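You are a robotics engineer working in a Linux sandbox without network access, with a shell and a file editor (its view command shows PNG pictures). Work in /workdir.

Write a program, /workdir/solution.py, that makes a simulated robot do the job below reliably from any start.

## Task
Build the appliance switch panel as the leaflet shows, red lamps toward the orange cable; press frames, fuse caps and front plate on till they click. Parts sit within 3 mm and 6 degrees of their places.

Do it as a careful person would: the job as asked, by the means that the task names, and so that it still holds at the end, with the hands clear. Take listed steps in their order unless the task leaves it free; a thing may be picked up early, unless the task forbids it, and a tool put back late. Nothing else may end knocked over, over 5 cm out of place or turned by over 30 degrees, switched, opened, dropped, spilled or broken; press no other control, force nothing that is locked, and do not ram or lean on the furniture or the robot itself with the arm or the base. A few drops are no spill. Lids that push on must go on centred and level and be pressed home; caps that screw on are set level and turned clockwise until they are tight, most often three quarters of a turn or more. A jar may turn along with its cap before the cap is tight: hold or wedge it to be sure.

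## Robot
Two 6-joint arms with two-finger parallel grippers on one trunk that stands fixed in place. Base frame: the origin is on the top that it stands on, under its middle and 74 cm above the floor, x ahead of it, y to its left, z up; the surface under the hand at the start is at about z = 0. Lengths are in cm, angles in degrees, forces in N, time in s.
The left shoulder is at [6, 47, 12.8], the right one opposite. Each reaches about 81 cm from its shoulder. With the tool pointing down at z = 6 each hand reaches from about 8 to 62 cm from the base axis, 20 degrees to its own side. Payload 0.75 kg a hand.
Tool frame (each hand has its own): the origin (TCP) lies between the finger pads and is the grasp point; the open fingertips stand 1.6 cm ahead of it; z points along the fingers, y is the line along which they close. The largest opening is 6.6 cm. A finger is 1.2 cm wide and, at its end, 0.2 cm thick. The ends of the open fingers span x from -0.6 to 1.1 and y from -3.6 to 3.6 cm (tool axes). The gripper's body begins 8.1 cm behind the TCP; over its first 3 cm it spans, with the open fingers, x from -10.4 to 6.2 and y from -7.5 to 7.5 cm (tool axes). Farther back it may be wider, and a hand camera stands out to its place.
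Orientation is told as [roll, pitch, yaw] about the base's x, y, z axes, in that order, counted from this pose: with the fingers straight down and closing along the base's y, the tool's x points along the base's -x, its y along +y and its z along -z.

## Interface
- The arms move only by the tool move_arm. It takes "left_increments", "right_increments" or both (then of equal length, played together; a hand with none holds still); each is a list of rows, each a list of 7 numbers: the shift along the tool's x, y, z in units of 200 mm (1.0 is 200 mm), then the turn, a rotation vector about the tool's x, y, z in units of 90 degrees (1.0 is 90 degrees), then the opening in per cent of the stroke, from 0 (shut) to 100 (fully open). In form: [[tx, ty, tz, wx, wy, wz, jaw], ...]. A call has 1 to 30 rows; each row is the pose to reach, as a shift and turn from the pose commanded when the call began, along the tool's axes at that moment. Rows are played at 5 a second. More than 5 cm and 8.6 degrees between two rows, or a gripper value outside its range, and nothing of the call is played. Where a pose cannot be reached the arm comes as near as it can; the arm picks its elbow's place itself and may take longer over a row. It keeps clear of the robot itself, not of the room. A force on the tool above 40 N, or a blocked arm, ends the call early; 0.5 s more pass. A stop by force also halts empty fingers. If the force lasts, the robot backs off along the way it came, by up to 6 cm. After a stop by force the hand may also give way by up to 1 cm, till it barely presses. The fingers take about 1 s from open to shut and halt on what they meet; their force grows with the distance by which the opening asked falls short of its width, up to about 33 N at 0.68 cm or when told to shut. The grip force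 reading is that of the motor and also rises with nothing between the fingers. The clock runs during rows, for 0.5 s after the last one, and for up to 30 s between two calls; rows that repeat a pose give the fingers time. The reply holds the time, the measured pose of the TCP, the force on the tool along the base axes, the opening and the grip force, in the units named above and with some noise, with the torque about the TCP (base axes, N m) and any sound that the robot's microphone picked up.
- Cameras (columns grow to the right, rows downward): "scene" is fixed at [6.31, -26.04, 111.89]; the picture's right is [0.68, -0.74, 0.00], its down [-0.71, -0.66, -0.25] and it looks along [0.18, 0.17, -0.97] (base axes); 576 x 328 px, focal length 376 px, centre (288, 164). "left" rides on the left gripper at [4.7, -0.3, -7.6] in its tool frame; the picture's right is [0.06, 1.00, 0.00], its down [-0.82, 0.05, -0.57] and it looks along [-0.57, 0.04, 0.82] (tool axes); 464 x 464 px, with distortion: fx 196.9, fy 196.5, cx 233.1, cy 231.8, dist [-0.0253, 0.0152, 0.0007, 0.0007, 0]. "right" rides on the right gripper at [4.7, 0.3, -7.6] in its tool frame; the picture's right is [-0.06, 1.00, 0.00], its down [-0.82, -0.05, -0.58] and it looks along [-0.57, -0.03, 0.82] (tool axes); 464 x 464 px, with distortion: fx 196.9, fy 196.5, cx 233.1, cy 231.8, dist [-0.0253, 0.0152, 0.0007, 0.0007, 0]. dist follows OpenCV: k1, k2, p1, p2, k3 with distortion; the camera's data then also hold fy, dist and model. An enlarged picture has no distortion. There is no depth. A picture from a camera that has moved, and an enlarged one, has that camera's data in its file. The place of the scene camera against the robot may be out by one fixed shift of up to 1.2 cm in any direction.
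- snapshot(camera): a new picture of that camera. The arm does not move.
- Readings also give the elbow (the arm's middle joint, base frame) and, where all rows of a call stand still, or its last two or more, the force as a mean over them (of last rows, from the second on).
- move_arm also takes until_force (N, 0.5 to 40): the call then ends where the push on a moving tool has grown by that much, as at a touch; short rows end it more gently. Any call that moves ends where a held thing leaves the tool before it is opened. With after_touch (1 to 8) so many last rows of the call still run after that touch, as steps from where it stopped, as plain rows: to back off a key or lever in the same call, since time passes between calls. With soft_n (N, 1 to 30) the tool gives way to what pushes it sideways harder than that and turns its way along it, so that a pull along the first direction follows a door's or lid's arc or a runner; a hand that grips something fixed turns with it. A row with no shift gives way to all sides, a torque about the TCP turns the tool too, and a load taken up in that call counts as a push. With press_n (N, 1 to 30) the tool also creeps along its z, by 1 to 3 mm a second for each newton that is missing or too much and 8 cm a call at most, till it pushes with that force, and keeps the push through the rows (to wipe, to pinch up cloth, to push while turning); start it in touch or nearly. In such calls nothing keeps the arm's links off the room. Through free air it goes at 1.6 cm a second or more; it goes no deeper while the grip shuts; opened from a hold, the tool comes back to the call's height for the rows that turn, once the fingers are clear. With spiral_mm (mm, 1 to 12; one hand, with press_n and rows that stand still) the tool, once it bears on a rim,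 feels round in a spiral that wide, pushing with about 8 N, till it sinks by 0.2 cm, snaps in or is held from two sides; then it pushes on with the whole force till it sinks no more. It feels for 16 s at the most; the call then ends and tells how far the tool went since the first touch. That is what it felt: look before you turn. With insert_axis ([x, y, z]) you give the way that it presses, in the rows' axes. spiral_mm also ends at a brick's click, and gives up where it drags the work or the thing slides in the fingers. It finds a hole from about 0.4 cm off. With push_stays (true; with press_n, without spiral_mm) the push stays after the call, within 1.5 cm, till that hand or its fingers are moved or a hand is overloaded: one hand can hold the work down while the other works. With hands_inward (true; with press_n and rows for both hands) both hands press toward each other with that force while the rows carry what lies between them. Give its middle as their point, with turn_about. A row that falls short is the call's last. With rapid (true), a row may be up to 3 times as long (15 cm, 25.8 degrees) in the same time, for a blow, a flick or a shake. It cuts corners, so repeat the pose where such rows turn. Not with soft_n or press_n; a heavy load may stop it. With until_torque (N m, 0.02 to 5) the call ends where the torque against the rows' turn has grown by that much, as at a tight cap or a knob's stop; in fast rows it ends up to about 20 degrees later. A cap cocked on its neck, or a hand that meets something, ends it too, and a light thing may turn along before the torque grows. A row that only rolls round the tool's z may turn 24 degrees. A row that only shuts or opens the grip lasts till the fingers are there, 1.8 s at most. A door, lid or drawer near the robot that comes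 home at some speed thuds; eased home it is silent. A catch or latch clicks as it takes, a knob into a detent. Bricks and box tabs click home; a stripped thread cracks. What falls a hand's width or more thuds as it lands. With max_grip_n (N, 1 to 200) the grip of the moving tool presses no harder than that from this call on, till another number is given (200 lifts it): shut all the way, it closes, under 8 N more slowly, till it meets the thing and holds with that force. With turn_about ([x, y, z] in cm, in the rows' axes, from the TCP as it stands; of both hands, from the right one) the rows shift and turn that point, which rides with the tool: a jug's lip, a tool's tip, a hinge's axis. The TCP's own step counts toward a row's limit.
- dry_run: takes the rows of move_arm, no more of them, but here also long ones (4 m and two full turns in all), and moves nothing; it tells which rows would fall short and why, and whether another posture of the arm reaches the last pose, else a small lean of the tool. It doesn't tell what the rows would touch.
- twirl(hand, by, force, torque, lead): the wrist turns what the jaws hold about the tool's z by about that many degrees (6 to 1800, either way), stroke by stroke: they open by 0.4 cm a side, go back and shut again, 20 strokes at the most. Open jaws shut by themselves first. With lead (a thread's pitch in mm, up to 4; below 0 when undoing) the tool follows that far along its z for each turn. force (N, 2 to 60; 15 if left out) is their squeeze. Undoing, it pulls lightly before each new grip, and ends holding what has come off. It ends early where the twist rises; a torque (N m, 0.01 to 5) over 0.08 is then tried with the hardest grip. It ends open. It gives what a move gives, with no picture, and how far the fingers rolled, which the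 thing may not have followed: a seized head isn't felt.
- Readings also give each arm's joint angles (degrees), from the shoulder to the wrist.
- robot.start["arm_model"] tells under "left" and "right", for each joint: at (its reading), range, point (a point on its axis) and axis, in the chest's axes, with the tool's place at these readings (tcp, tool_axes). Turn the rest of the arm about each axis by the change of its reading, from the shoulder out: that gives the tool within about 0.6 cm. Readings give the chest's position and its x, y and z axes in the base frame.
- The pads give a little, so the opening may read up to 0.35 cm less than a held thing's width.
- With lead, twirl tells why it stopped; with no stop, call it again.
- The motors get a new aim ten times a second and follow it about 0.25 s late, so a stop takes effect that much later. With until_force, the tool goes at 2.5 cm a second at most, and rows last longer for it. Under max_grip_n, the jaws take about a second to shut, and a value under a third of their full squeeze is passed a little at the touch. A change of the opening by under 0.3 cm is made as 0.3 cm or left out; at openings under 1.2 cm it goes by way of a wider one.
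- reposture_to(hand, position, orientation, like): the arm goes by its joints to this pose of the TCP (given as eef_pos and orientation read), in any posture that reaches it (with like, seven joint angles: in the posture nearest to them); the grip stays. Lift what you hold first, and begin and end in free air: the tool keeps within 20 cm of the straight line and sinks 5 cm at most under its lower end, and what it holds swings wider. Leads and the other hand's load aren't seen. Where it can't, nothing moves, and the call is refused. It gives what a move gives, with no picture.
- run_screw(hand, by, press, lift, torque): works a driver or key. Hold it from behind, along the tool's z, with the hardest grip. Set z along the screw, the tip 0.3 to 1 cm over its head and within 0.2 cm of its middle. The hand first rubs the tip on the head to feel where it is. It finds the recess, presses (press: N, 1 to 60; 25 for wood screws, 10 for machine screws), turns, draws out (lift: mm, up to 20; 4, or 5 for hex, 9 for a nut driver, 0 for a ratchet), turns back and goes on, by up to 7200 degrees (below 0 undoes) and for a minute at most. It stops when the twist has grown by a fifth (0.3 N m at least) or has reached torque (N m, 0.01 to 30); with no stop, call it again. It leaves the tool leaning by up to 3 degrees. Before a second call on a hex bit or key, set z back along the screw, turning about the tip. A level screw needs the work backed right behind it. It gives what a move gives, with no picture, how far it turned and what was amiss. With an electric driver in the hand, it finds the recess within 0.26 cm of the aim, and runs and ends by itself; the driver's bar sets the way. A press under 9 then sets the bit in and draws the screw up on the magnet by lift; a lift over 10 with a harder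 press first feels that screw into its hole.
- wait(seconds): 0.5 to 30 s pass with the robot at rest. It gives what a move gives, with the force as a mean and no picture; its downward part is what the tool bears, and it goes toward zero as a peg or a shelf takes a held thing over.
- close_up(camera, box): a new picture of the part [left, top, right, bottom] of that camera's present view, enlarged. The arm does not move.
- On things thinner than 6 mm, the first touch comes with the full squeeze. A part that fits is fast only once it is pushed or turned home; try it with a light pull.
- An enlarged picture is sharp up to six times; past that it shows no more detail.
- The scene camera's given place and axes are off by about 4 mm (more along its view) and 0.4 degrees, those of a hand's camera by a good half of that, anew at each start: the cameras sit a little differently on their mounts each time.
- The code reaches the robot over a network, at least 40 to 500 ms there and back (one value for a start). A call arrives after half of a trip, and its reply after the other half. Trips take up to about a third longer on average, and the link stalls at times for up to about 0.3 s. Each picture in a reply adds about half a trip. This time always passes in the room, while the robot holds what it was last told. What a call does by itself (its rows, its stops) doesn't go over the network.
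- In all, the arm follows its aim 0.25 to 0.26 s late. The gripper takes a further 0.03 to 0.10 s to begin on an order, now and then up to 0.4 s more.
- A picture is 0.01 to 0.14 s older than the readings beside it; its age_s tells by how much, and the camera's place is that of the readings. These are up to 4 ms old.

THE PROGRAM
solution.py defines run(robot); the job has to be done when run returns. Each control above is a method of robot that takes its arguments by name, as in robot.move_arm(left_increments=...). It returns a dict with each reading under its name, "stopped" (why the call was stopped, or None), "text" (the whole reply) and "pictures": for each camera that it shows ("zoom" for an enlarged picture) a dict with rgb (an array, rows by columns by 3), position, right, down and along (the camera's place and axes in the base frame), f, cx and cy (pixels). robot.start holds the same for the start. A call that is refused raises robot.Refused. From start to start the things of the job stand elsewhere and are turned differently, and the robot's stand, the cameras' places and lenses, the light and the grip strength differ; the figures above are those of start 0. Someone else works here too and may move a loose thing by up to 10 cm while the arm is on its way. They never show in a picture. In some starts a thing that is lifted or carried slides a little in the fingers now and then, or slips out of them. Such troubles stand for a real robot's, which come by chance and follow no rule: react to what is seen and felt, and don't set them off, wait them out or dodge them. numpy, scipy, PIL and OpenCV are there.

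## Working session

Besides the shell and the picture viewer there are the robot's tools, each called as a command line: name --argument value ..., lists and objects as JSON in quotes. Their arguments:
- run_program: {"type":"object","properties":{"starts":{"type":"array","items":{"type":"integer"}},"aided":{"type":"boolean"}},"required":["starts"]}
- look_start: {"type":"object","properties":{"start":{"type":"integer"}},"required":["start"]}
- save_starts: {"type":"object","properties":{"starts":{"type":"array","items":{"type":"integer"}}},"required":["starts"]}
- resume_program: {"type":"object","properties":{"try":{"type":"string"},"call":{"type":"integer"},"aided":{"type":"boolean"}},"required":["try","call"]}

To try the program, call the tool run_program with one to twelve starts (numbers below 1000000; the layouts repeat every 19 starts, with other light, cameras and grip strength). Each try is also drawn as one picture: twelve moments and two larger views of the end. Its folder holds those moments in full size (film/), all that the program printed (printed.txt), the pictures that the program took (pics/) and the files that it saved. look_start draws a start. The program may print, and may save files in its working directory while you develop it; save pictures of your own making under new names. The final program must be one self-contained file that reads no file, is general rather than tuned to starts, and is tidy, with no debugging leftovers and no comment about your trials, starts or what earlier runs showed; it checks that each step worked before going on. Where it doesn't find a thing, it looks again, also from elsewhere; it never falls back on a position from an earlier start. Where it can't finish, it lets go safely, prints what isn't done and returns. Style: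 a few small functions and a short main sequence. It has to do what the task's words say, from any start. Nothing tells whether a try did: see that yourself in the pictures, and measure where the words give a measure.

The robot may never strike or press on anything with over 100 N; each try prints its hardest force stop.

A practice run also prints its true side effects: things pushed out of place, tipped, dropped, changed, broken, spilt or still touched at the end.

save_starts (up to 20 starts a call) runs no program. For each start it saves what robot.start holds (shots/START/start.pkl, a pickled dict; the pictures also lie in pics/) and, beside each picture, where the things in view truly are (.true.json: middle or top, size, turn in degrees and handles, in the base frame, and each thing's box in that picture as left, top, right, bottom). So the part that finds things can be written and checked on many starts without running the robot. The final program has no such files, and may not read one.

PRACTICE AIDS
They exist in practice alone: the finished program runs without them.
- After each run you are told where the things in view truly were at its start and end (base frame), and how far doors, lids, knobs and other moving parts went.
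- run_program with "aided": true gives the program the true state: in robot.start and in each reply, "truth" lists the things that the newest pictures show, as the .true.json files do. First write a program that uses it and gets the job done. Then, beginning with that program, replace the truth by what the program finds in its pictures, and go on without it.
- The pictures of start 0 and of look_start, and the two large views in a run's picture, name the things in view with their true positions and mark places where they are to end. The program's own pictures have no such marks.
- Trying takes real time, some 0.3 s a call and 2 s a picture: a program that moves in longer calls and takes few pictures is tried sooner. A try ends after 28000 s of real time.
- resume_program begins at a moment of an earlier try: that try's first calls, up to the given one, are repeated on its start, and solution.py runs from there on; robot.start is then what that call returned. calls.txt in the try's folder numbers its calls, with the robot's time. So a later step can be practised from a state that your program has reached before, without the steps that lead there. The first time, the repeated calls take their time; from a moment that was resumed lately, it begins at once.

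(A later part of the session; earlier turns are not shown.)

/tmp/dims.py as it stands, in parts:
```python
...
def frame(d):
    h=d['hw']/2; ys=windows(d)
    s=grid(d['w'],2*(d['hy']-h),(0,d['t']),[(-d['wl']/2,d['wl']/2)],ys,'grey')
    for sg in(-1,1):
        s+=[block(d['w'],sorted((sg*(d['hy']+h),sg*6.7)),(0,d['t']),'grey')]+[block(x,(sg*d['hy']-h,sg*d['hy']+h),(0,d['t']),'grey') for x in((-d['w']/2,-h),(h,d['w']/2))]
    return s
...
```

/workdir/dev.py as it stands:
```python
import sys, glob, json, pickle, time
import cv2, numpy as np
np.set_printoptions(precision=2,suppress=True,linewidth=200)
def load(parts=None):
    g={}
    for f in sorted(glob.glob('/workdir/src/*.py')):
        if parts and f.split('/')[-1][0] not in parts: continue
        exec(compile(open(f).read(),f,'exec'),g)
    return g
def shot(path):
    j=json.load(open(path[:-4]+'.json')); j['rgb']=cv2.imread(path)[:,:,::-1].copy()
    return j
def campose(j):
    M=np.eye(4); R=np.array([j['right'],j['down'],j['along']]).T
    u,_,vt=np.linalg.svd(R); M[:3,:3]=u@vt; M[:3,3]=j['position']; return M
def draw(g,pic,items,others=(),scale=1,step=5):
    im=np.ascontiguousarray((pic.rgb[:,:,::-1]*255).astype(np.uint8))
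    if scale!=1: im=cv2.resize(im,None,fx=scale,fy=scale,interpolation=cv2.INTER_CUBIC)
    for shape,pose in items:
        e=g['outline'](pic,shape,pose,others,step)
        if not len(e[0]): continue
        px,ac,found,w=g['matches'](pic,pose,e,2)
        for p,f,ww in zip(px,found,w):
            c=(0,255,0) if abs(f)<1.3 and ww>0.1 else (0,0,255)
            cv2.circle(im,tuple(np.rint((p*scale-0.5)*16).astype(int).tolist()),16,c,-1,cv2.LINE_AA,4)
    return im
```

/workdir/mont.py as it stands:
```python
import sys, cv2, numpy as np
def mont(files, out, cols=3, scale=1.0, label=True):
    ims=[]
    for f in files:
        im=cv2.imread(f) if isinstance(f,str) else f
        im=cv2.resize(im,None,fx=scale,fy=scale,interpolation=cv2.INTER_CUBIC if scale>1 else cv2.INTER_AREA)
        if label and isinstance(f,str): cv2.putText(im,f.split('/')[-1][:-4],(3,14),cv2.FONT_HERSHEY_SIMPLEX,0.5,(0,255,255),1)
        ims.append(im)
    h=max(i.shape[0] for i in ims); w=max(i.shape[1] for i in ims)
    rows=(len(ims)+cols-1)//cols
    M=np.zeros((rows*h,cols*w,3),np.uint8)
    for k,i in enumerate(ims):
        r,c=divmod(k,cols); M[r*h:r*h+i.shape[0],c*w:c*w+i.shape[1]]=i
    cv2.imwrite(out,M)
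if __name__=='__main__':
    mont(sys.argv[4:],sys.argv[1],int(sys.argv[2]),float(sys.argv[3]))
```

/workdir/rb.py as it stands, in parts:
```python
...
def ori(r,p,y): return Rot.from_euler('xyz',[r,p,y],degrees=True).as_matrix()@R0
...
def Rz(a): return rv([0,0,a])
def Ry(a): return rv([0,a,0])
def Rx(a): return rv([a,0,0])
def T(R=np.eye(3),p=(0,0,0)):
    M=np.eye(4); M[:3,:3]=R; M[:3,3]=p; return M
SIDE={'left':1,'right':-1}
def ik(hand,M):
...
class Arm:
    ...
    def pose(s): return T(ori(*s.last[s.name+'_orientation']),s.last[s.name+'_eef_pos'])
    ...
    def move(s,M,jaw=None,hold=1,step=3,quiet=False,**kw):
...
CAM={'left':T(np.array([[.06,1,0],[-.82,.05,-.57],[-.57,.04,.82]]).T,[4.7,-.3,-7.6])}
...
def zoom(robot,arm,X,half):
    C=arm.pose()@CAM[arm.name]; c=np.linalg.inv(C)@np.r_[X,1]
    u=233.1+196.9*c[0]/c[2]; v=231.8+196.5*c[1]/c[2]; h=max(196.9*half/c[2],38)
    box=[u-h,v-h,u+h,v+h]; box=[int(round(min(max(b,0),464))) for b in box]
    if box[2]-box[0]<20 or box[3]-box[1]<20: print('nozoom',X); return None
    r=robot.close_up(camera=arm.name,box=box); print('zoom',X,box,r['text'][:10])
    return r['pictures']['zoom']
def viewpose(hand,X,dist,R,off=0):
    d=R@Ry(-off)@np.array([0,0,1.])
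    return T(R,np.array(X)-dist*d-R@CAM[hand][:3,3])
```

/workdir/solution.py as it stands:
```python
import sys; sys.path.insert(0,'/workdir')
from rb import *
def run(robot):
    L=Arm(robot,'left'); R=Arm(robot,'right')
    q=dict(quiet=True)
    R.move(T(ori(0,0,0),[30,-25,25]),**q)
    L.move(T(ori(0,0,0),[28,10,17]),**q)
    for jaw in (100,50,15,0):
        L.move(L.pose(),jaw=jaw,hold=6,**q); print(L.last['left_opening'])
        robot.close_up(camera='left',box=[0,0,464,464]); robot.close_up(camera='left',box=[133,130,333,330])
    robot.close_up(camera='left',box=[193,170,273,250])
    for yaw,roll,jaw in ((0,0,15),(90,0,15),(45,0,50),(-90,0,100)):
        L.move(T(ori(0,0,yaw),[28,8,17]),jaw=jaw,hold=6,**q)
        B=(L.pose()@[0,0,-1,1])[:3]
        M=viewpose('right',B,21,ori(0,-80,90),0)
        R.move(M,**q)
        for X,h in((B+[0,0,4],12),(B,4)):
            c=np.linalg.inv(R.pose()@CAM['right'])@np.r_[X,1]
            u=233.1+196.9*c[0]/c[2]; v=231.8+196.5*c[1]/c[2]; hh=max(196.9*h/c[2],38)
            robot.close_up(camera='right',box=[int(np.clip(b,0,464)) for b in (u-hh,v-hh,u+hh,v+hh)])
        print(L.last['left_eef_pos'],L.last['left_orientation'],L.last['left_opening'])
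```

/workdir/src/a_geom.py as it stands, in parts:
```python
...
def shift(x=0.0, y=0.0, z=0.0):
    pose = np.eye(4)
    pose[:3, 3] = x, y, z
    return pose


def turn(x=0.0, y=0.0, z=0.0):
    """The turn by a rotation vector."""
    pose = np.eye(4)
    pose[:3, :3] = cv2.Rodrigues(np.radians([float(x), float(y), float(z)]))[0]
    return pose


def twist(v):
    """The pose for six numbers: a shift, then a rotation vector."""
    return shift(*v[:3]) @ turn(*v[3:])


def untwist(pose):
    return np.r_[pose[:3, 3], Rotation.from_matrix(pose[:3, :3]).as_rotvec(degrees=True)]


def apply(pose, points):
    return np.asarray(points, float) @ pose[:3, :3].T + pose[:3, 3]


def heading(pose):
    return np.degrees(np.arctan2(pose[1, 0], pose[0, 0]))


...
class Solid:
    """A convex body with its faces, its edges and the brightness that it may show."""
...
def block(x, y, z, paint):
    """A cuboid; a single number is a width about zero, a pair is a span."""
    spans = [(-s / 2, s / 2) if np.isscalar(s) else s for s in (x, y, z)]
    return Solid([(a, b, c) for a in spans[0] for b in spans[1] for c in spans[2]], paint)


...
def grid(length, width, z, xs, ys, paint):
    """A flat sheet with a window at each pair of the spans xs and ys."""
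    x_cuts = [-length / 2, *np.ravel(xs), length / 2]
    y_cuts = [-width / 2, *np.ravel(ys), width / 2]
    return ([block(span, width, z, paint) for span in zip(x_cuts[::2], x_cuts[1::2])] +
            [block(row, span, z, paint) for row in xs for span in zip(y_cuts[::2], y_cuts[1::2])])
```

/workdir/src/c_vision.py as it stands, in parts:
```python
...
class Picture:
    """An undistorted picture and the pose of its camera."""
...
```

View /workdir/pics/m.png

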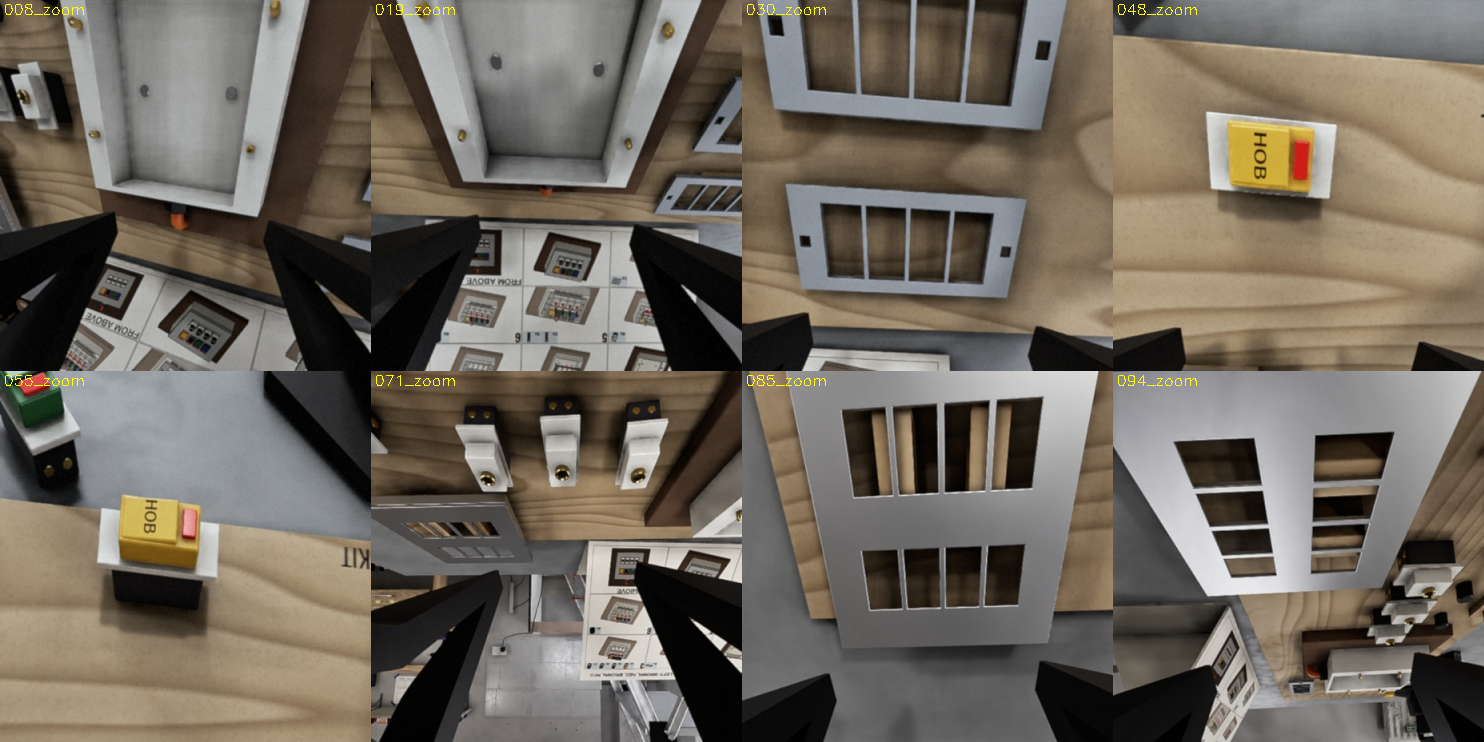

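```bash
cd /workdir; R=runs/008_start15/pics; ls $R/*.png | wc -l; python3 - <<'E'
import glob,sys
sys.path.insert(0,'/workdir')
from mont import mont
f=sorted(glob.glob('/workdir/runs/008_start15/pics/*zoom.png'))
mont(f,'/workdir/pics/m.png',6,0.55)
mont([f'/workdir/runs/007_start{s}/pics/003_zoom.png' for s in (3,4,10,12)],'/workdir/pics/m2.png',4,0.8)
E
```

```text
20
```

View /workdir/pics/m.png

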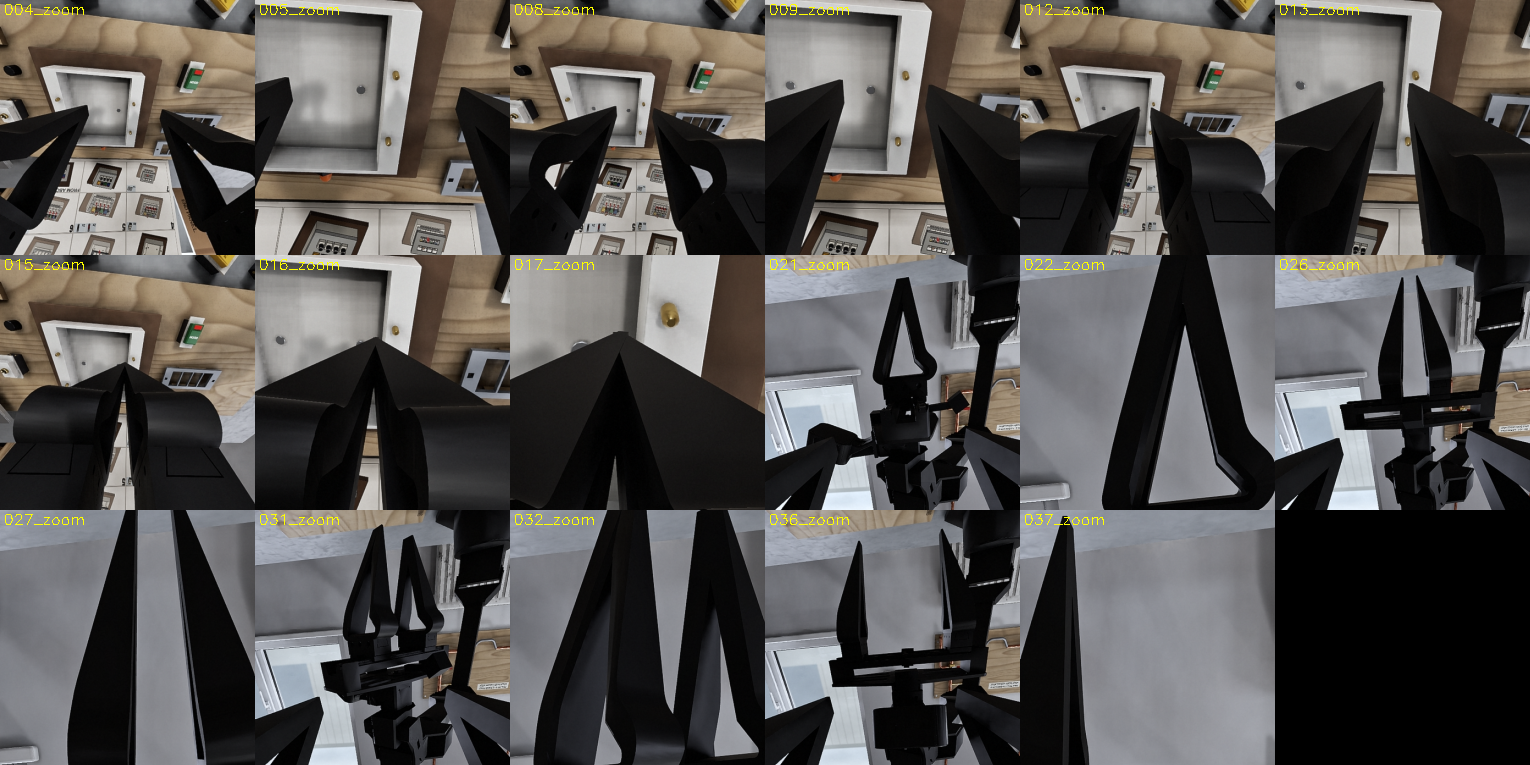

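View /workdir/pics/m2.png

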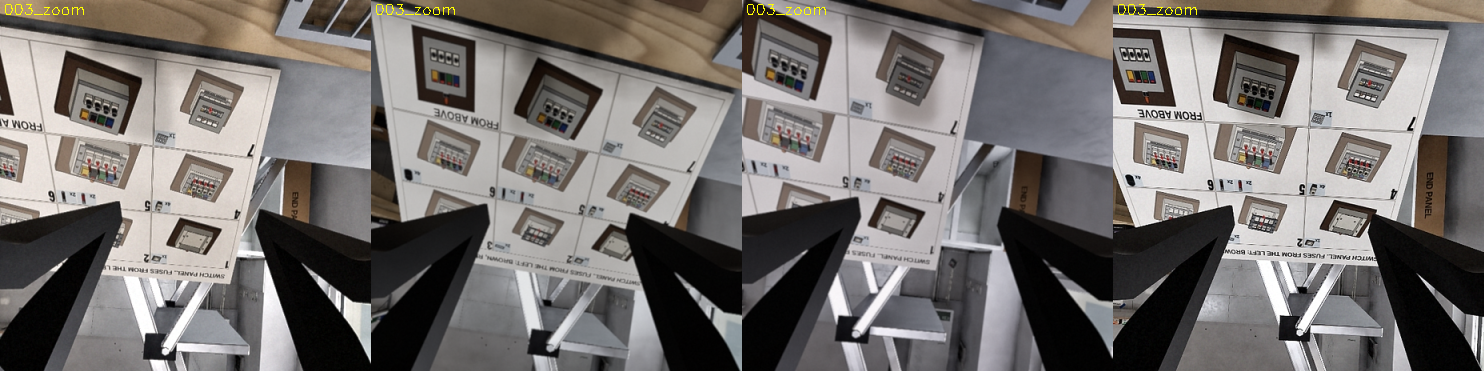

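```bash
cd /workdir; cat > src/b_models.py <<'E'
# ---------------------------------------------------------------- the parts

SHADES = dict(any=(.15, .75), white=(.7, .95), black=(.02, .22), grey=(.4, .65), brass=(.2, .9), brown=(.12, .3),
              wood=(.3, .7), steel=(.2, .95), yellow=(.4, .7), red=(.2, .5), green=(.15, .4), blue=(.1, .4),
              orange=(.2, .6), finger=(0, .1))
SLOTS = (3.81, 1.27, -1.27, -3.81)


def windows(width):
    return [(y - width / 2, y + width / 2) for y in SLOTS[::-1]]


def module(paint, top):
    return [block(3.95, 2.16, (0, 2.15), "black"), block(5, 2.47, (2.15, 2.42), "white"),
            block(3.17, 2, (2.42, top), paint)]


def switch(paint):
    rocker = [(x, y, z) for y in (-.88, .88) for x, z in ((-1.58, 3.4), (.7, 3.4), (-1.58, 3.48), (.7, 3.63))]
    return module(paint, 3.48) + [block((.87, 1.41), 1.22, (3.48, 3.68), "red"), Solid(rocker, paint)]


def fuse(paint):
    return [rod([(.315, 0), (.315, .5)], "steel"), rod([(.3, .5), (.3, 2)], paint), rod([(.315, 2), (.315, 2.5)], "steel")]


BOX = ([block((-9.5, 11.5), 21, (-5.4, -3.6), "brown"), block(13.8, 10.8, (-3.6, -3.2), "white")] +
       grid(14.6, 14.6, (-3.6, 0), [(-6.9, 6.9)], [(-5.4, 5.4)], "white") +
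       [rod([(.25, 0), (.25, .7), (.12, .9)], "brass", x, y, 12) for x in (-3, 3) for y in (-6.06, 6.06)])
FRAME = grid(5.7, 11.5, (0, .6), [(-2.06, 2.06)], windows(2.32), "grey") + [
    block(x, sorted((end * y0, end * y1)), (0, .6), "grey") for end in (-1, 1)
    for x, y0, y1 in ((5.7, 6.37, 6.7), ((-2.85, -.31), 5.75, 6.37), ((.31, 2.85), 5.75, 6.37))]
HOLDER = module("white", 3.63) + [rod([(.53, 3.63), (.53, 4.08)], "brass")]
CAP = [rod([(.78, 0), (.78, 1.7)], "black")]
PLATE = (grid(14.6, 14.6, (1, 1.3), [(-4.7, -1.3), (1.3, 4.7)], windows(2.2), "steel") +
         grid(14.6, 14.6, (0, 1), [(-7.1, 7.1)], [(-7.1, 7.1)], "steel"))


def fingers(opening):
    """The front part of both fingers in the tool's frame."""
    return [Solid([(x, side * (opening / 2 + y), z) for x, y, z in
                   [(x, y, 1.6) for x in (-.256, .819) for y in (0, .02)] +
                   [(x, y, -2.5) for x in (-1.674, 1.62) for y in (.427, 1.871)]], "finger") for side in (-1, 1)]
E
cat > /tmp/exp1.py <<'E'
import sys; sys.path.insert(0,'/workdir')
import os; os.environ['OMP_NUM_THREADS']='1'
from dev import *
import rb
g=load('abc'); globals().update(g); cv2.setNumThreads(1)
def run(robot):
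    box=[t for t in robot.start.get('truth',[])]
    # yb from file
    st=int(os.path.basename(os.getcwd()).split('start')[1].split('_')[0])%19
    txt=open('/workdir/truth_all.txt').read().split('== start ')[st+1]
    import re
    m=re.search(r'grid frame \[[\d.]+, ([-\d.]+)',txt) ; m2=re.search(r'switch box \[[\d.]+, ([-\d.]+)',txt)
    yb=float(m2.group(1)) if m2 else float(m.group(1))-21
    print('yb',yb)
    rng=np.random.default_rng(st); log=[]
    arms={n:rb.Arm(robot,n) for n in('left','right')}
    def park(n):
        s=rb.SIDE[n]; a=arms[n]; a.move(rb.T(rb.ori(0,0,0),[30,38*s,28]),quiet=True)
    for n in('left','right'): park(n)
    for n in('left','right'):
        a=arms[n]; s=rb.SIDE[n]
        for op in (100,):
            r=robot.close_up(camera=n,box=[100,100,364,364]); log.append(('fing',n,a.last,r['pictures']['zoom']))
        k=0; prevq=None
        while k<32:
            yaw=rng.uniform(-170,170); R=rb.Rx(rng.uniform(-5,35)*-s)@rb.Ry(rng.uniform(-25,20))@rb.Rz(yaw)@rb.R0
            X=np.array([33.5,yb,6.6]); dist=rng.uniform(17,30)
            M=rb.viewpose(n,X,dist,R,rng.uniform(0,18))
            q,d=rb.ik(n,M)
            if q is None or d>58.5 or M[2,3]<14 or M[0,3]>47 or M[0,3]<18 or not 25<q[5]<120 or abs(q[6])>165 or abs(q[4])>100: continue
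            q0,_=rb.ik(n,a.pose())
            if abs(q[6]-q0[6])>110: continue
            a.move(M,quiet=True,hold=2,step=4)
            C=a.pose()@rb.CAM[n]; c=inv(C)@np.r_[X,1]
            u=233.1+196.9*c[0]/c[2]; v=231.8+196.5*c[1]/c[2]; h=196.9*11.5/c[2]
            bx=[int(round(min(max(b,0),464))) for b in (u-h,v-h,u+h,v+h)]
            r=robot.close_up(camera=n,box=bx); log.append(('box',n,{k_:v_ for k_,v_ in r.items() if k_!='pictures'} if n+'_eef_pos' in r else a.last,r['pictures']['zoom']))
            k+=1
        M=a.pose(); M[2,3]+=4
        a.move(rb.T(rb.Rx(-20*s)@rb.Rz(heading(M@DOWN)/2)@rb.R0,[30,yb+15*s,24]),quiet=True)
        park(n)
    for l in log: l[2].pop('pictures',None)
    pickle.dump((yb,log),open('log.pkl','wb'))
E
cp /tmp/exp1.py solution.py; grep -c "" truth_all.txt; python3 -c "
import re
t=open('/workdir/truth_all.txt').read().split('== start ')[1:]
for i,x in enumerate(t):
    m=re.search(r'grid frame \[[\d.]+, ([-\d.]+)',x) ; m2=re.search(r'switch box \[[\d.]+, ([-\d.]+)',x)
    print(i, m2 and m2.group(1), m and float(m.group(1))-21,end=' | ')
"
```

```text
323
0 None -9.0 | 1 1.0 1.0 | 2 None 1.0 | 3 None 1.0 | 4 None 6.0 | 5 None 6.0 | 6 None 6.0 | 7 None 1.0 | 8 None 1.0 | 9 None 1.0 | 10 None -9.0 | 11 None -9.0 | 12 None 1.0 | 13 None 1.0 | 14 None 1.0 | 15 None 6.0 | 16 None 1.0 | 17 None -9.0 | 18 None -9.0 | 
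```

run_program --starts '[0,1,5,10]'

```text
start 0: the program ran to its end; ended at 231 s after 136 calls; force stops 0; side effects: none; picture: runs/009_start0/film.png
truly, at the start (base frame, cm): fridge switch module middle [24.0, 22.5, 3.1], turned -33.0 degrees; fuse module middle [34.3, -24.0, 3.3], turned -86.0 degrees; cartridge fuse middle [23.0, -25.1, 2.5], turned -90.0 degrees; hood switch module middle [28.0, 5.9, 3.1], turned -122.0 degrees; fuse module middle [31.2, -49.8, 3.3], turned -121.0 degrees; cartridge fuse middle [23.0, -32.3, 2.5], turned -90.0 degrees; washer switch module middle [14.9, -5.2, 1.9], turned 76.0 degrees; fuse module middle [34.5, -29.1, 3.3], turned -72.0 degrees; cartridge fuse middle [23.0, -28.7, 2.5], turned -90.0 degrees; hob switch module middle [21.6, 33.1, 3.1], turned 55.0 degrees; fuse module middle [47.5, -32.2, 3.3], turned 90.0 degrees; cartridge fuse middle [23.0, -35.9, 2.5], turned -90.0 degrees; grid frame middle [45.5, 12.0, 2.3], turned -90.0 degrees; grid frame middle [36.7, 12.0, 2.3], turned -90.0 degrees; fuse cap middle [27.7, -24.0, 2.1], turned -90.0 degrees; fuse cap middle [27.7, -29.2, 2.1], turned -90.0 degrees
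truly, at the end (base frame, cm): fridge switch module middle [24.0, 22.5, 3.1], turned -33.0 degrees; fuse module middle [34.3, -24.0, 3.3], turned -86.0 degrees; cartridge fuse middle [23.0, -25.1, 2.5], turned -90.0 degrees; hood switch module middle [28.0, 5.9, 3.1], turned -122.0 degrees; fuse module middle [31.2, -49.8, 3.3], turned -121.0 degrees; cartridge fuse middle [23.0, -32.3, 2.5], turned -90.0 degrees; washer switch module middle [14.9, -5.2, 1.9], turned 76.0 degrees; fuse module middle [34.5, -29.1, 3.3], turned -72.0 degrees; cartridge fuse middle [23.0, -28.7, 2.5], turned -90.0 degrees; hob switch module middle [21.6, 33.1, 3.1], turned 55.0 degrees; fuse module middle [47.5, -32.2, 3.3], turned 90.0 degrees; cartridge fuse middle [23.0, -35.9, 2.5], turned -90.0 degrees; grid frame middle [45.5, 12.0, 2.3], turned -90.0 degrees; grid frame middle [36.7, 12.0, 2.3], turned -90.0 degrees; fuse cap middle [27.7, -24.0, 2.1], turned -90.0 degrees; fuse cap middle [27.7, -29.2, 2.1], turned -90.0 degrees
yb -9.0

start 1: the program ran to its end; ended at 203 s after 136 calls; force stops 0; side effects: none; picture: runs/009_start1/film.png
truly, at the start (base frame, cm): fridge switch module middle [14.1, -5.8, 1.9], turned 131.0 degrees; fuse module middle [34.3, -14.0, 3.3], turned -86.0 degrees; cartridge fuse middle [23.0, -15.1, 2.5], turned -90.0 degrees; hood switch module middle [24.8, 28.1, 3.1], turned -105.0 degrees; fuse module middle [33.6, -25.5, 3.3], turned -49.0 degrees; washer switch module middle [22.9, 17.2, 3.1], turned -27.0 degrees; fuse module middle [44.0, -22.5, 3.3], turned 93.0 degrees; fuse module middle [33.5, -36.6, 3.3], turned -65.0 degrees; grid frame middle [45.5, 22.0, 2.3], turned -90.0 degrees; grid frame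 middle [36.7, 22.0, 2.3], turned -90.0 degrees; fuse cap middle [27.7, -14.0, 2.1], turned -90.0 degrees; fuse cap middle [27.7, -19.2, 2.1], turned -90.0 degrees; fuse cap middle [27.7, -24.4, 2.1], turned -90.0 degrees; fuse cap middle [27.7, -29.6, 2.1], turned -90.0 degrees; front plate middle [45.5, -32.5, 3.9], turned -90.0 degrees; switch box middle [34.5, 1.0, 4.3], turned -90.0 degrees
truly, at the end (base frame, cm): fridge switch module middle [14.1, -5.8, 1.9], turned 131.0 degrees; fuse module middle [34.3, -14.0, 3.3], turned -86.0 degrees; cartridge fuse middle [23.0, -15.1, 2.5], turned -90.0 degrees; hood switch module middle [24.8, 28.1, 3.1], turned -105.0 degrees; fuse module middle [33.6, -25.5, 3.3], turned -49.0 degrees; cartridge fuse middle [23.0, -22.3, 2.5], turned -90.0 degrees; washer switch module middle [22.9, 17.2, 3.1], turned -27.0 degrees; fuse module middle [44.0, -22.5, 3.3], turned 93.0 degrees; cartridge fuse middle [23.0, -18.7, 2.5], turned -90.0 degrees; hob switch module middle [29.4, 41.9, 3.1], turned 30.0 degrees; fuse module middle [33.5, -36.6, 3.3], turned -65.0 degrees; cartridge fuse middle [23.0, -25.9, 2.5], turned -90.0 degrees; grid frame middle [45.5, 22.0, 2.3], turned -90.0 degrees; grid frame middle [36.7, 22.0, 2.3], turned -90.0 degrees; fuse cap middle [27.7, -14.0, 2.1], turned -90.0 degrees; fuse cap middle [27.7, -19.2, 2.1], turned -90.0 degrees
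yb 1.0

start 5: the program ran to its end; ended at 200 s after 136 calls; force stops 0; side effects: none; picture: runs/009_start5/film.png
truly, at the start (base frame, cm): fridge switch module middle [16.0, 13.1, 1.9], turned -25.0 degrees; fuse module middle [34.3, -9.0, 3.3], turned -86.0 degrees; cartridge fuse middle [23.0, -10.1, 2.5], turned -90.0 degrees; hood switch module middle [15.5, 25.3, 1.9], turned -58.0 degrees; fuse module middle [33.9, -14.6, 3.3], turned -89.0 degrees; cartridge fuse middle [23.0, -17.3, 2.5], turned -90.0 degrees; washer switch module middle [20.8, 16.6, 3.1], turned 178.0 degrees; fuse module middle [34.3, -20.2, 3.3], turned -92.0 degrees; cartridge fuse middle [23.0, -13.7, 2.5], turned -90.0 degrees; hob switch module middle [23.1, 31.4, 3.1], turned -1.0 degrees; fuse module middle [32.1, -29.7, 3.3], turned -2.0 degrees; cartridge fuse middle [23.0, -20.9, 2.5], turned -90.0 degrees; grid frame middle [45.5, 27.0, 2.3], turned -90.0 degrees; grid frame middle [36.7, 27.0, 2.3], turned -90.0 degrees; fuse cap middle [27.0, -7.3, 2.1], turned -127.0 degrees; fuse cap middle [27.7, -14.2, 2.1], turned -90.0 degrees
truly, at the end (base frame, cm): fridge switch module middle [16.0, 13.1, 1.9], turned -25.0 degrees; fuse module middle [34.3, -9.0, 3.3], turned -86.0 degrees; cartridge fuse middle [23.0, -10.1, 2.5], turned -90.0 degrees; hood switch module middle [15.5, 25.3, 1.9], turned -58.0 degrees; fuse module middle [33.9, -14.6, 3.3], turned -89.0 degrees; cartridge fuse middle [23.0, -17.3, 2.5], turned -90.0 degrees; washer switch module middle [20.8, 16.6, 3.1], turned 178.0 degrees; fuse module middle [34.3, -20.2, 3.3], turned -92.0 degrees; cartridge fuse middle [23.0, -13.7, 2.5], turned -90.0 degrees; hob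 switch module middle [23.1, 31.4, 3.1], turned -1.0 degrees; fuse module middle [32.1, -29.7, 3.3], turned -2.0 degrees; cartridge fuse middle [23.0, -20.9, 2.5], turned -90.0 degrees; grid frame middle [45.5, 27.0, 2.3], turned -90.0 degrees; grid frame middle [36.7, 27.0, 2.3], turned -90.0 degrees; fuse cap middle [27.0, -7.3, 2.1], turned -127.0 degrees; fuse cap middle [27.7, -14.2, 2.1], turned -90.0 degrees
yb 6.0

start 10: the program ran to its end; ended at 227 s after 136 calls; force stops 0; side effects: none; picture: runs/009_start10/film.png
truly, at the start (base frame, cm): fridge switch module middle [29.2, 33.8, 3.1], turned -165.0 degrees; fuse module middle [42.1, -31.2, 3.3], turned -42.0 degrees; cartridge fuse middle [23.0, -25.1, 2.5], turned -90.0 degrees; hood switch module middle [21.4, 20.2, 3.1], turned 83.0 degrees; fuse module middle [35.1, -30.9, 3.3], turned -99.0 degrees; cartridge fuse middle [23.0, -32.3, 2.5], turned -90.0 degrees; washer switch module middle [14.5, -14.9, 1.9], turned -13.0 degrees; fuse module middle [33.9, -23.4, 3.3], turned -177.0 degrees; cartridge fuse middle [23.0, -28.7, 2.5], turned -90.0 degrees; hob switch module middle [15.7, 30.0, 1.2], turned 148.0 degrees; fuse module middle [34.5, -38.1, 3.3], turned 9.0 degrees; cartridge fuse middle [23.0, -35.9, 2.5], turned -90.0 degrees; grid frame middle [45.5, 12.0, 2.3], turned -90.0 degrees; grid frame middle [36.7, 12.0, 2.3], turned -90.0 degrees; fuse cap middle [27.7, -24.0, 2.1], turned -90.0 degrees; fuse cap middle [27.7, -29.2, 2.1], turned -90.0 degrees
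truly, at the end (base frame, cm): fridge switch module middle [29.2, 33.8, 3.1], turned -165.0 degrees; fuse module middle [42.1, -31.2, 3.3], turned -42.0 degrees; cartridge fuse middle [23.0, -25.1, 2.5], turned -90.0 degrees; hood switch module middle [21.4, 20.2, 3.1], turned 83.0 degrees; fuse module middle [35.1, -30.9, 3.3], turned -99.0 degrees; cartridge fuse middle [23.0, -32.3, 2.5], turned -90.0 degrees; washer switch module middle [14.5, -14.9, 1.9], turned -13.0 degrees; fuse module middle [33.9, -23.4, 3.3], turned -177.0 degrees; cartridge fuse middle [23.0, -28.7, 2.5], turned -90.0 degrees; hob switch module middle [15.7, 30.0, 1.2], turned 148.0 degrees; fuse module middle [34.5, -38.1, 3.3], turned 9.0 degrees; cartridge fuse middle [23.0, -35.9, 2.5], turned -90.0 degrees; grid frame middle [45.5, 12.0, 2.3], turned -90.0 degrees; grid frame middle [36.7, 12.0, 2.3], turned -90.0 degrees; fuse cap middle [27.7, -24.0, 2.1], turned -90.0 degrees; fuse cap middle [27.7, -29.2, 2.1], turned -90.0 degrees
yb -9.0
```

```bash
cd /workdir; cat > /tmp/cal1.py <<'E'
import sys; sys.path.insert(0,'/workdir')
from dev import *
import rb
from mont import mont
g=load('abc'); globals().update(g)
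def ortho(M):
    u,_,vt=np.linalg.svd(M[:3,:3]); M=M.copy(); M[:3,:3]=u@vt; return M
out={}
for st in (0,1,5,10):
    yb,log=pickle.load(open(f'/workdir/runs/009_start{st}/log.pkl','rb'))
    B=shift(33.5,yb,6.6); ims=[]
    for hand in('left','right'):
        rec=[]; mount=None; fix=np.eye(4)
        for kind,n,r,z in log:
            if n!=hand: continue
            C=campose(z); tool=rb.T(rb.ori(*r[n+'_orientation']),r[n+'_eef_pos'])
            if kind=='fing':
                m0=inv(tool)@C
                p=Picture(z,m0); f=Fit([p],fingers(r[n+'_opening']),np.eye(4),spread=(.3,.3,.3,.3,.3,.3),reach=.5)
                mount=inv(f.pose)@m0; print(st,hand,'mount',untwist(f.pose),f.share,f.count,'m0',untwist(m0))
                continue
            p=Picture(z,C); best=None
            for gs in (fix@B,B):
                P=gs
                for rch in(3,.6): f=Fit([p],BOX,P,spread=(2,2,2,6,6,6),reach=rch); P=f.pose
                if best is None or f.share>best.share: best=f
            f=best
            if f.share>.5: fix=f.pose@inv(B)
            Ct=B@inv(f.pose)@C
            rec.append(dict(tool=C@inv(m0),C=C,Ct=Ct,share=f.share,doubt=f.doubt,q=r[n+'_joint angles'],m0=m0,mount=mount))
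            if len(ims)<8 and len(rec)%8==0: ims.append(draw(g,p,[(BOX,f.pose)]))
        out[st,hand]=rec
        print('  shares',np.array([x['share'] for x in rec]))
    if st==0: mont(ims,'/workdir/pics/m.png',4,.8)
pickle.dump(out,open('/tmp/cal1.pkl','wb'))
E
time python3 /tmp/cal1.py
```

```text
0 left mount [ 0.28 -0.17  0.02  0.29  0.01 -0.18] 0.5185735475170632 177 m0 [  4.76  -0.32  -7.61 -28.08 -26.35  83.64]
  shares [0.72 0.8  0.8  0.77 0.72 0.77 0.81 0.74 0.71 0.8  0.65 0.7  0.67 0.66 0.68 0.68 0.66 0.75 0.67 0.79 0.75 0.77 0.68 0.77 0.82 0.7  0.78 0.74 0.78 0.75 0.78 0.78]
0 right mount [-0.27 -0.06 -0.25 -0.21 -0.17  0.06] 0.7468849307804909 176 m0 [  4.81   0.04  -7.96 -27.57 -28.9   90.22]
  shares [0.78 0.42 0.84 0.78 0.74 0.75 0.48 0.71 0.77 0.83 0.78 0.76 0.74 0.84 0.48 0.78 0.84 0.48 0.77 0.75 0.76 0.78 0.75 0.84 0.78 0.43 0.74 0.76 0.77 0.72 0.75 0.73]
1 left mount [-0.01  0.11  0.44 -0.05  0.09  0.21] 0.7667827291481579 178 m0 [  4.76  -0.31  -7.58 -28.   -26.42  83.57]
  shares [0.84 0.82 0.74 0.69 0.78 0.78 0.77 0.77 0.82 0.81 0.81 0.84 0.83 0.86 0.78 0.75 0.79 0.71 0.8  0.83 0.77 0.73 0.82 0.73 0.82 0.77 0.8  0.85 0.78 0.81 0.84 0.84]
1 right mount [ 0.12 -0.03  0.28 -0.09 -0.1   0.01] 0.699306552459271 179 m0 [  5.1    0.04  -7.57 -27.2  -28.8   90.15]
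  shares [0.7  0.64 0.7  0.74 0.72 0.73 0.74 0.74 0.69 0.74 0.7  0.65 0.76 0.68 0.74 0.71 0.67 0.73 0.76 0.72 0.71 0.69 0.75 0.66 0.75 0.73 0.67 0.75 0.79 0.8  0.71 0.71]
5 left mount [ 0.24 -0.01 -0.1  -0.03  0.06  0.21] 0.809580421551039 172 m0 [  4.76  -0.24  -7.56 -28.05 -26.37  83.77]
  shares [0.47 0.32 0.36 0.4  0.7  0.64 0.66 0.68 0.79 0.69 0.69 0.69 0.7  0.74 0.45 0.42 0.76 0.8  0.73 0.71 0.7  0.69 0.68 0.75 0.68 0.65 0.69 0.59 0.69 0.82 0.71 0.63]
5 right mount [ 0.46  0.01 -0.18 -0.16  0.05  0.1 ] 0.7921661452302451 179 m0 [  5.03   0.13  -7.57 -26.89 -28.47  90.48]
  shares [0.73 0.73 0.76 0.72 0.75 0.77 0.79 0.75 0.73 0.75 0.71 0.7  0.8  0.7  0.66 0.78 0.78 0.72 0.8  0.49 0.64 0.82 0.71 0.76 0.75 0.74 0.81 0.72 0.73 0.73 0.72 0.7 ]
10 left mount [ 0.27 -0.09  0.19 -0.09 -0.03  0.32] 0.7836871833978974 172 m0 [  4.74  -0.3   -7.56 -28.03 -26.48  83.57]
  shares [0.73 0.74 0.77 0.63 0.68 0.75 0.69 0.71 0.79 0.71 0.7  0.74 0.63 0.66 0.79 0.65 0.75 0.72 0.73 0.75 0.66 0.79 0.75 0.73 0.79 0.73 0.81 0.75 0.73 0.77 0.67 0.76]
10 right mount [ 0.06 -0.03  0.07  0.02 -0.03 -0.17] 0.7734758187062264 177 m0 [  4.83   0.09  -7.6  -27.03 -28.54  90.22]
  shares [0.27 0.26 0.34 0.81 0.87 0.83 0.84 0.82 0.78 0.83 0.71 0.78 0.83 0.87 0.86 0.89 0.87 0.8  0.86 0.9  0.82 0.8  0.85 0.79 0.83 0.83 0.82 0.77 0.81 0.84 0.84 0.8 ]
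real	0m56.495s
user	1m49.982s
sys	0m0.258s
```

View /workdir/pics/m.png

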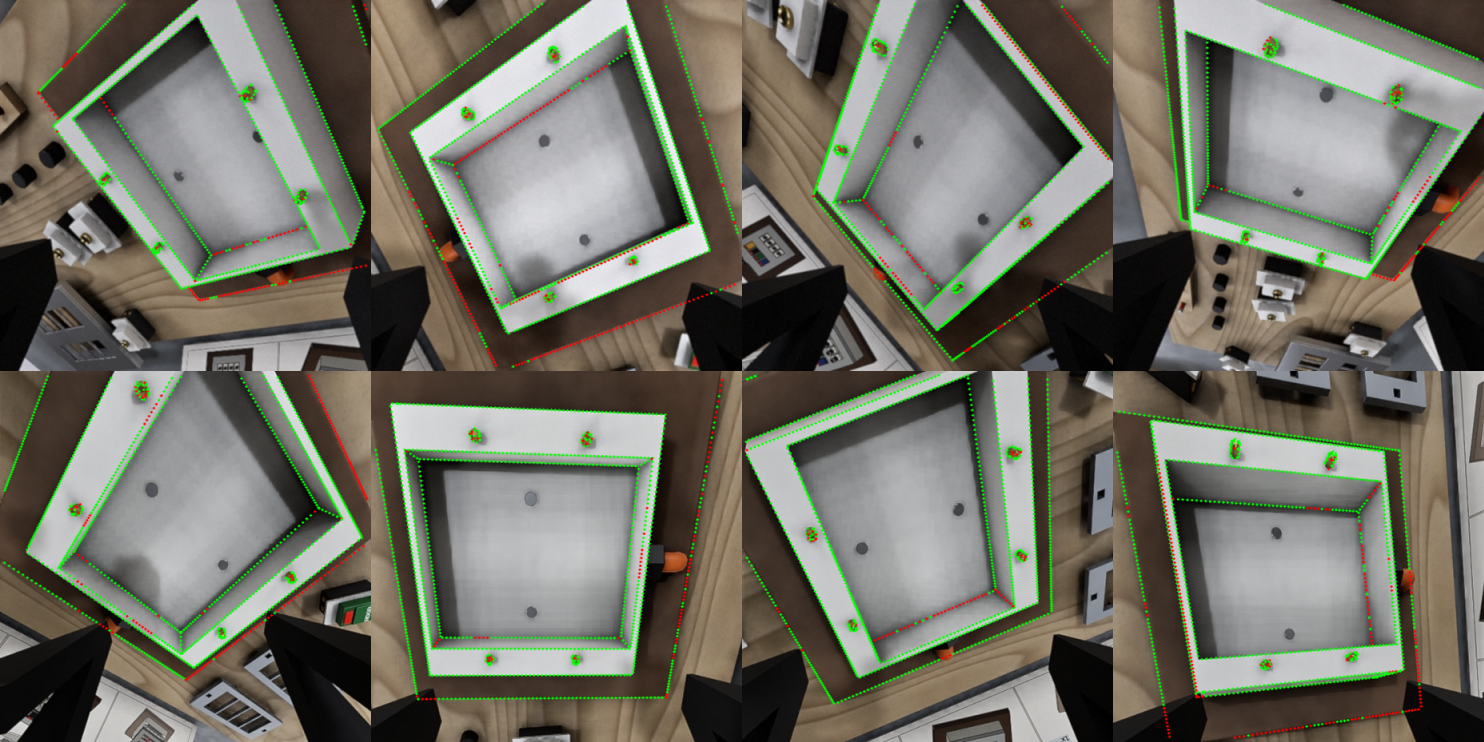

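```bash
cd /workdir; export OMP_NUM_THREADS=1; cat > /tmp/cal2.py <<'E'
import sys; sys.path.insert(0,'/workdir')
from dev import *
import rb
from scipy.optimize import least_squares
g=load('abc'); globals().update(g)
D=pickle.load(open('/tmp/cal1.pkl','rb'))
def frames(hand,j):
    s=rb.SIDE[hand]; F=shift(6,47*s,12.8); out=[]
    for link,ax,a in zip([(0,0,0),(0,0,0),(6,0,30),(0,0,30),(0,0,0),(0,0,0)],[2,1,1,2,1,2],j):
        F=F@shift(*link)@turn(*np.eye(3)[ax]*a); out.append((F,ax))
    return out,F@shift(z=19.97)
def fk(hand,j): return frames(hand,j)[1]
def ikj(hand,M):
    q,d=rb.ik(hand,M); return np.array([-rb.SIDE[hand]*q[0],q[1],q[3],q[4],q[5],q[6]])
def grav(hand,j):
    fr,tool=frames(hand,j)
    ms=[(1,apply(fr[1][0],[3,0,15]),1.0),(2,apply(fr[2][0],[0,0,15]),0.8),(4,apply(fr[4][0],[0,0,3]),0.4),(5,apply(tool,[0,0,-10]),0.6)]
    return np.array([sum(m*np.cross(p-F[:3,3],[0,0,-1])@F[:3,ax] for i,p,m in ms if i>=k) for k,(F,ax) in enumerate(fr)])
if __name__=='__main__':
  for (st,hand),rec in D.items():
    rec=[r for r in rec if r['share']>.6]
    J=[ikj(hand,r['tool']) for r in rec]; G=[grav(hand,j) for j in J]; G=G/np.array([1,60,25,6,6,1])
    m0=rec[0]['m0']
    def res(x,mode):
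        o=[]
        for r,j,gq in zip(rec,J,G):
            d=x[:6].copy()
            if mode>=2: d+=x[18:24]*gq
            T=fk(hand,j+d)
            P=twist(x[12:18])@T@twist(x[6:12])
            e=untwist(inv(P)@r['Ct']@inv(m0)); e[:3]=P[:3,:3]@e[:3]; e[3:]=P[:3,:3]@e[3:]
            o.append(e*[1,1,1,.25,.25,.25])
        pr=np.r_[np.ones(6)*3,[.3]*3,[.3]*3,[.05]*3,[.05]*3,[3]*6]
        return np.r_[np.ravel(o),.1*x/pr]
    for mode in(0,1,2):
        x=np.zeros(24)
        if mode: x=least_squares(res,x,args=(mode,),loss='soft_l1',f_scale=.2).x
        e=res(x,mode)[:-24].reshape(-1,6)/[1,1,1,.25,.25,.25]
        print(st,hand,mode,'rms',np.sqrt((e**2).mean(0)),('dq',x[:6],'mount',x[6:12],'g',x[18:]) if mode else e.mean(0))
E
python3 /tmp/cal2.py | sed 's/array//g'
```

```text
0 left 0 rms [0.3  0.27 0.26 1.01 0.58 1.38] [ 0.24  0.03 -0.18 -0.85  0.43 -1.35]
0 left 1 rms [0.07 0.05 0.05 0.21 0.24 0.08] ('dq', ([ 0.55, -0.23,  0.09, -1.59,  0.  ,  2.13]), 'mount', ([-0.34,  0.04,  0.44,  0.29,  0.12,  0.02]), 'g', ([0., 0., 0., 0., 0., 0.]))
0 left 2 rms [0.07 0.05 0.05 0.22 0.27 0.09] ('dq', ([ 0.59, -0.65, -0.1 , -1.66,  0.12,  2.18]), 'mount', ([-0.34,  0.04,  0.48,  0.28,  0.11,  0.02]), 'g', ([-0.  ,  0.18,  0.22,  0.2 , -0.35,  0.  ]))
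0 right 0 rms [0.32 0.66 0.35 2.07 3.75 1.84] [-0.1   0.6  -0.04 -1.53 -3.64 -1.54]
0 right 1 rms [0.09 0.08 0.05 0.32 0.36 0.11] ('dq', ([ 2.26,  0.5 , -0.15, -4.77, -1.52,  4.17]), 'mount', ([ 0.39, -0.13, -0.18,  0.16,  0.13,  0.03]), 'g', ([0., 0., 0., 0., 0., 0.]))
0 right 2 rms [0.09 0.08 0.05 0.33 0.34 0.11] ('dq', ([ 2.26,  0.35, -1.93, -4.78, -1.48,  4.18]), 'mount', ([ 0.39, -0.14, -0.19,  0.16,  0.13,  0.03]), 'g', ([-0.  ,  0.14,  1.06, -0.01, -0.24,  0.  ]))
1 left 0 rms [0.19 0.26 0.55 0.74 0.56 0.52] [-0.11  0.19  0.55 -0.67  0.51  0.51]
1 left 1 rms [0.07 0.07 0.06 0.3  0.25 0.09] ('dq', ([ 0.  , -0.24, -0.23, -0.26,  0.17, -0.62]), 'mount', ([ 0.12, -0.15, -0.38,  0.06,  0.02, -0.01]), 'g', ([0., 0., 0., 0., 0., 0.]))
1 left 2 rms [0.07 0.07 0.06 0.29 0.26 0.09] ('dq', ([ 0.02, -0.5 ,  0.56, -0.3 ,  0.18, -0.61]), 'mount', ([ 0.12, -0.15, -0.33,  0.06,  0.02, -0.01]), 'g', ([-0.  ,  0.09, -0.37,  0.24, -0.08,  0.  ]))
1 right 0 rms [0.29 0.18 0.27 1.28 1.44 0.41] [ 0.1   0.01  0.04 -1.1  -1.39  0.11]
1 right 1 rms [0.08 0.07 0.05 0.3  0.23 0.06] ('dq', ([ 0.72,  0.1 , -0.32, -2.18,  0.26,  0.91]), 'mount', ([ 0.25, -0.17, -0.04,  0.09,  0.16,  0.01]), 'g', ([0., 0., 0., 0., 0., 0.]))
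1 right 2 rms [0.08 0.07 0.05 0.29 0.24 0.07] ('dq', ([ 0.74,  0.22, -0.88, -2.19,  0.21,  0.93]), 'mount', ([ 0.26, -0.17, -0.01,  0.09,  0.16,  0.01]), 'g', ([ 0.  , -0.05,  0.25,  0.03,  0.33,  0.  ]))
5 left 0 rms [0.47 0.36 0.47 2.17 1.09 0.56] [ 0.41  0.31 -0.4   2.11 -0.88 -0.04]
5 left 1 rms [0.07 0.09 0.07 0.27 0.23 0.08] ('dq', ([-0.46,  0.05,  0.1 ,  2.43,  0.98, -0.92]), 'mount', ([-0.16,  0.08,  0.19,  0.08,  0.16, -0.01]), 'g', ([0., 0., 0., 0., 0., 0.]))
5 left 2 rms [0.07 0.09 0.05 0.33 0.24 0.1 ] ('dq', ([-0.45,  0.69, -1.27,  2.48,  0.96, -0.87]), 'mount', ([-0.17,  0.08,  0.13,  0.13,  0.17, -0.01]), 'g', ([-0.  , -0.3 ,  0.62, -0.36,  0.09,  0.  ]))
5 right 0 rms [0.39 0.15 0.59 1.94 1.46 1.18] [ 0.34 -0.   -0.56 -1.92 -1.42  1.11]
5 right 1 rms [0.06 0.05 0.05 0.21 0.2  0.06] ('dq', ([ 0.23,  0.4 , -0.41, -1.81,  1.04, -0.84]), 'mount', ([-0.06, -0.13,  0.37,  0.07,  0.1 , -0.01]), 'g', ([0., 0., 0., 0., 0., 0.]))
5 right 2 rms [0.05 0.04 0.04 0.22 0.2  0.08] ('dq', ([ 0.27,  0.8 , -0.42, -1.87,  0.89, -0.8 ]), 'mount', ([-0.06, -0.13,  0.38,  0.06,  0.09, -0.01]), 'g', ([ 0.  , -0.21, -0.11, -0.03,  0.57,  0.  ]))
10 left 0 rms [0.13 0.3  0.12 1.53 3.05 5.23] [ 0.06  0.24 -0.03 -0.94  2.99  5.23]
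10 left 1 rms [0.06 0.04 0.05 0.19 0.18 0.06] ('dq', ([ 0.03, -0.08,  0.19, -0.  ,  0.12, -6.14]), 'mount', ([-0.26,  0.08, -0.07,  0.15,  0.38, -0.04]), 'g', ([0., 0., 0., 0., 0., 0.]))
10 left 2 rms [0.06 0.04 0.05 0.18 0.18 0.06] ('dq', ([ 0.03, -0.11,  0.28, -0.01,  0.13, -6.13]), 'mount', ([-0.26,  0.08, -0.05,  0.15,  0.39, -0.04]), 'g', ([ 0.  ,  0.  , -0.04,  0.07,  0.01,  0.  ]))
10 right 0 rms [0.41 0.38 0.7  3.09 3.56 0.93] [-0.32 -0.32  0.61  2.98  3.51 -0.64]
10 right 1 rms [0.05 0.08 0.06 0.27 0.19 0.12] ('dq', ([-1.51, -0.07, -0.6 ,  4.47,  1.44, -0.75]), 'mount', ([ 0.08, -0.15, -0.18, -0.08,  0.19, -0.01]), 'g', ([0., 0., 0., 0., 0., 0.]))
10 right 2 rms [0.05 0.08 0.05 0.23 0.19 0.13] ('dq', ([-1.58, -0.7 ,  0.12,  4.54,  1.44, -0.8 ]), 'mount', ([ 0.08, -0.15, -0.16, -0.08,  0.19, -0.01]), 'g', ([-0.  ,  0.36, -0.26,  0.19, -0.17,  0.  ]))
```

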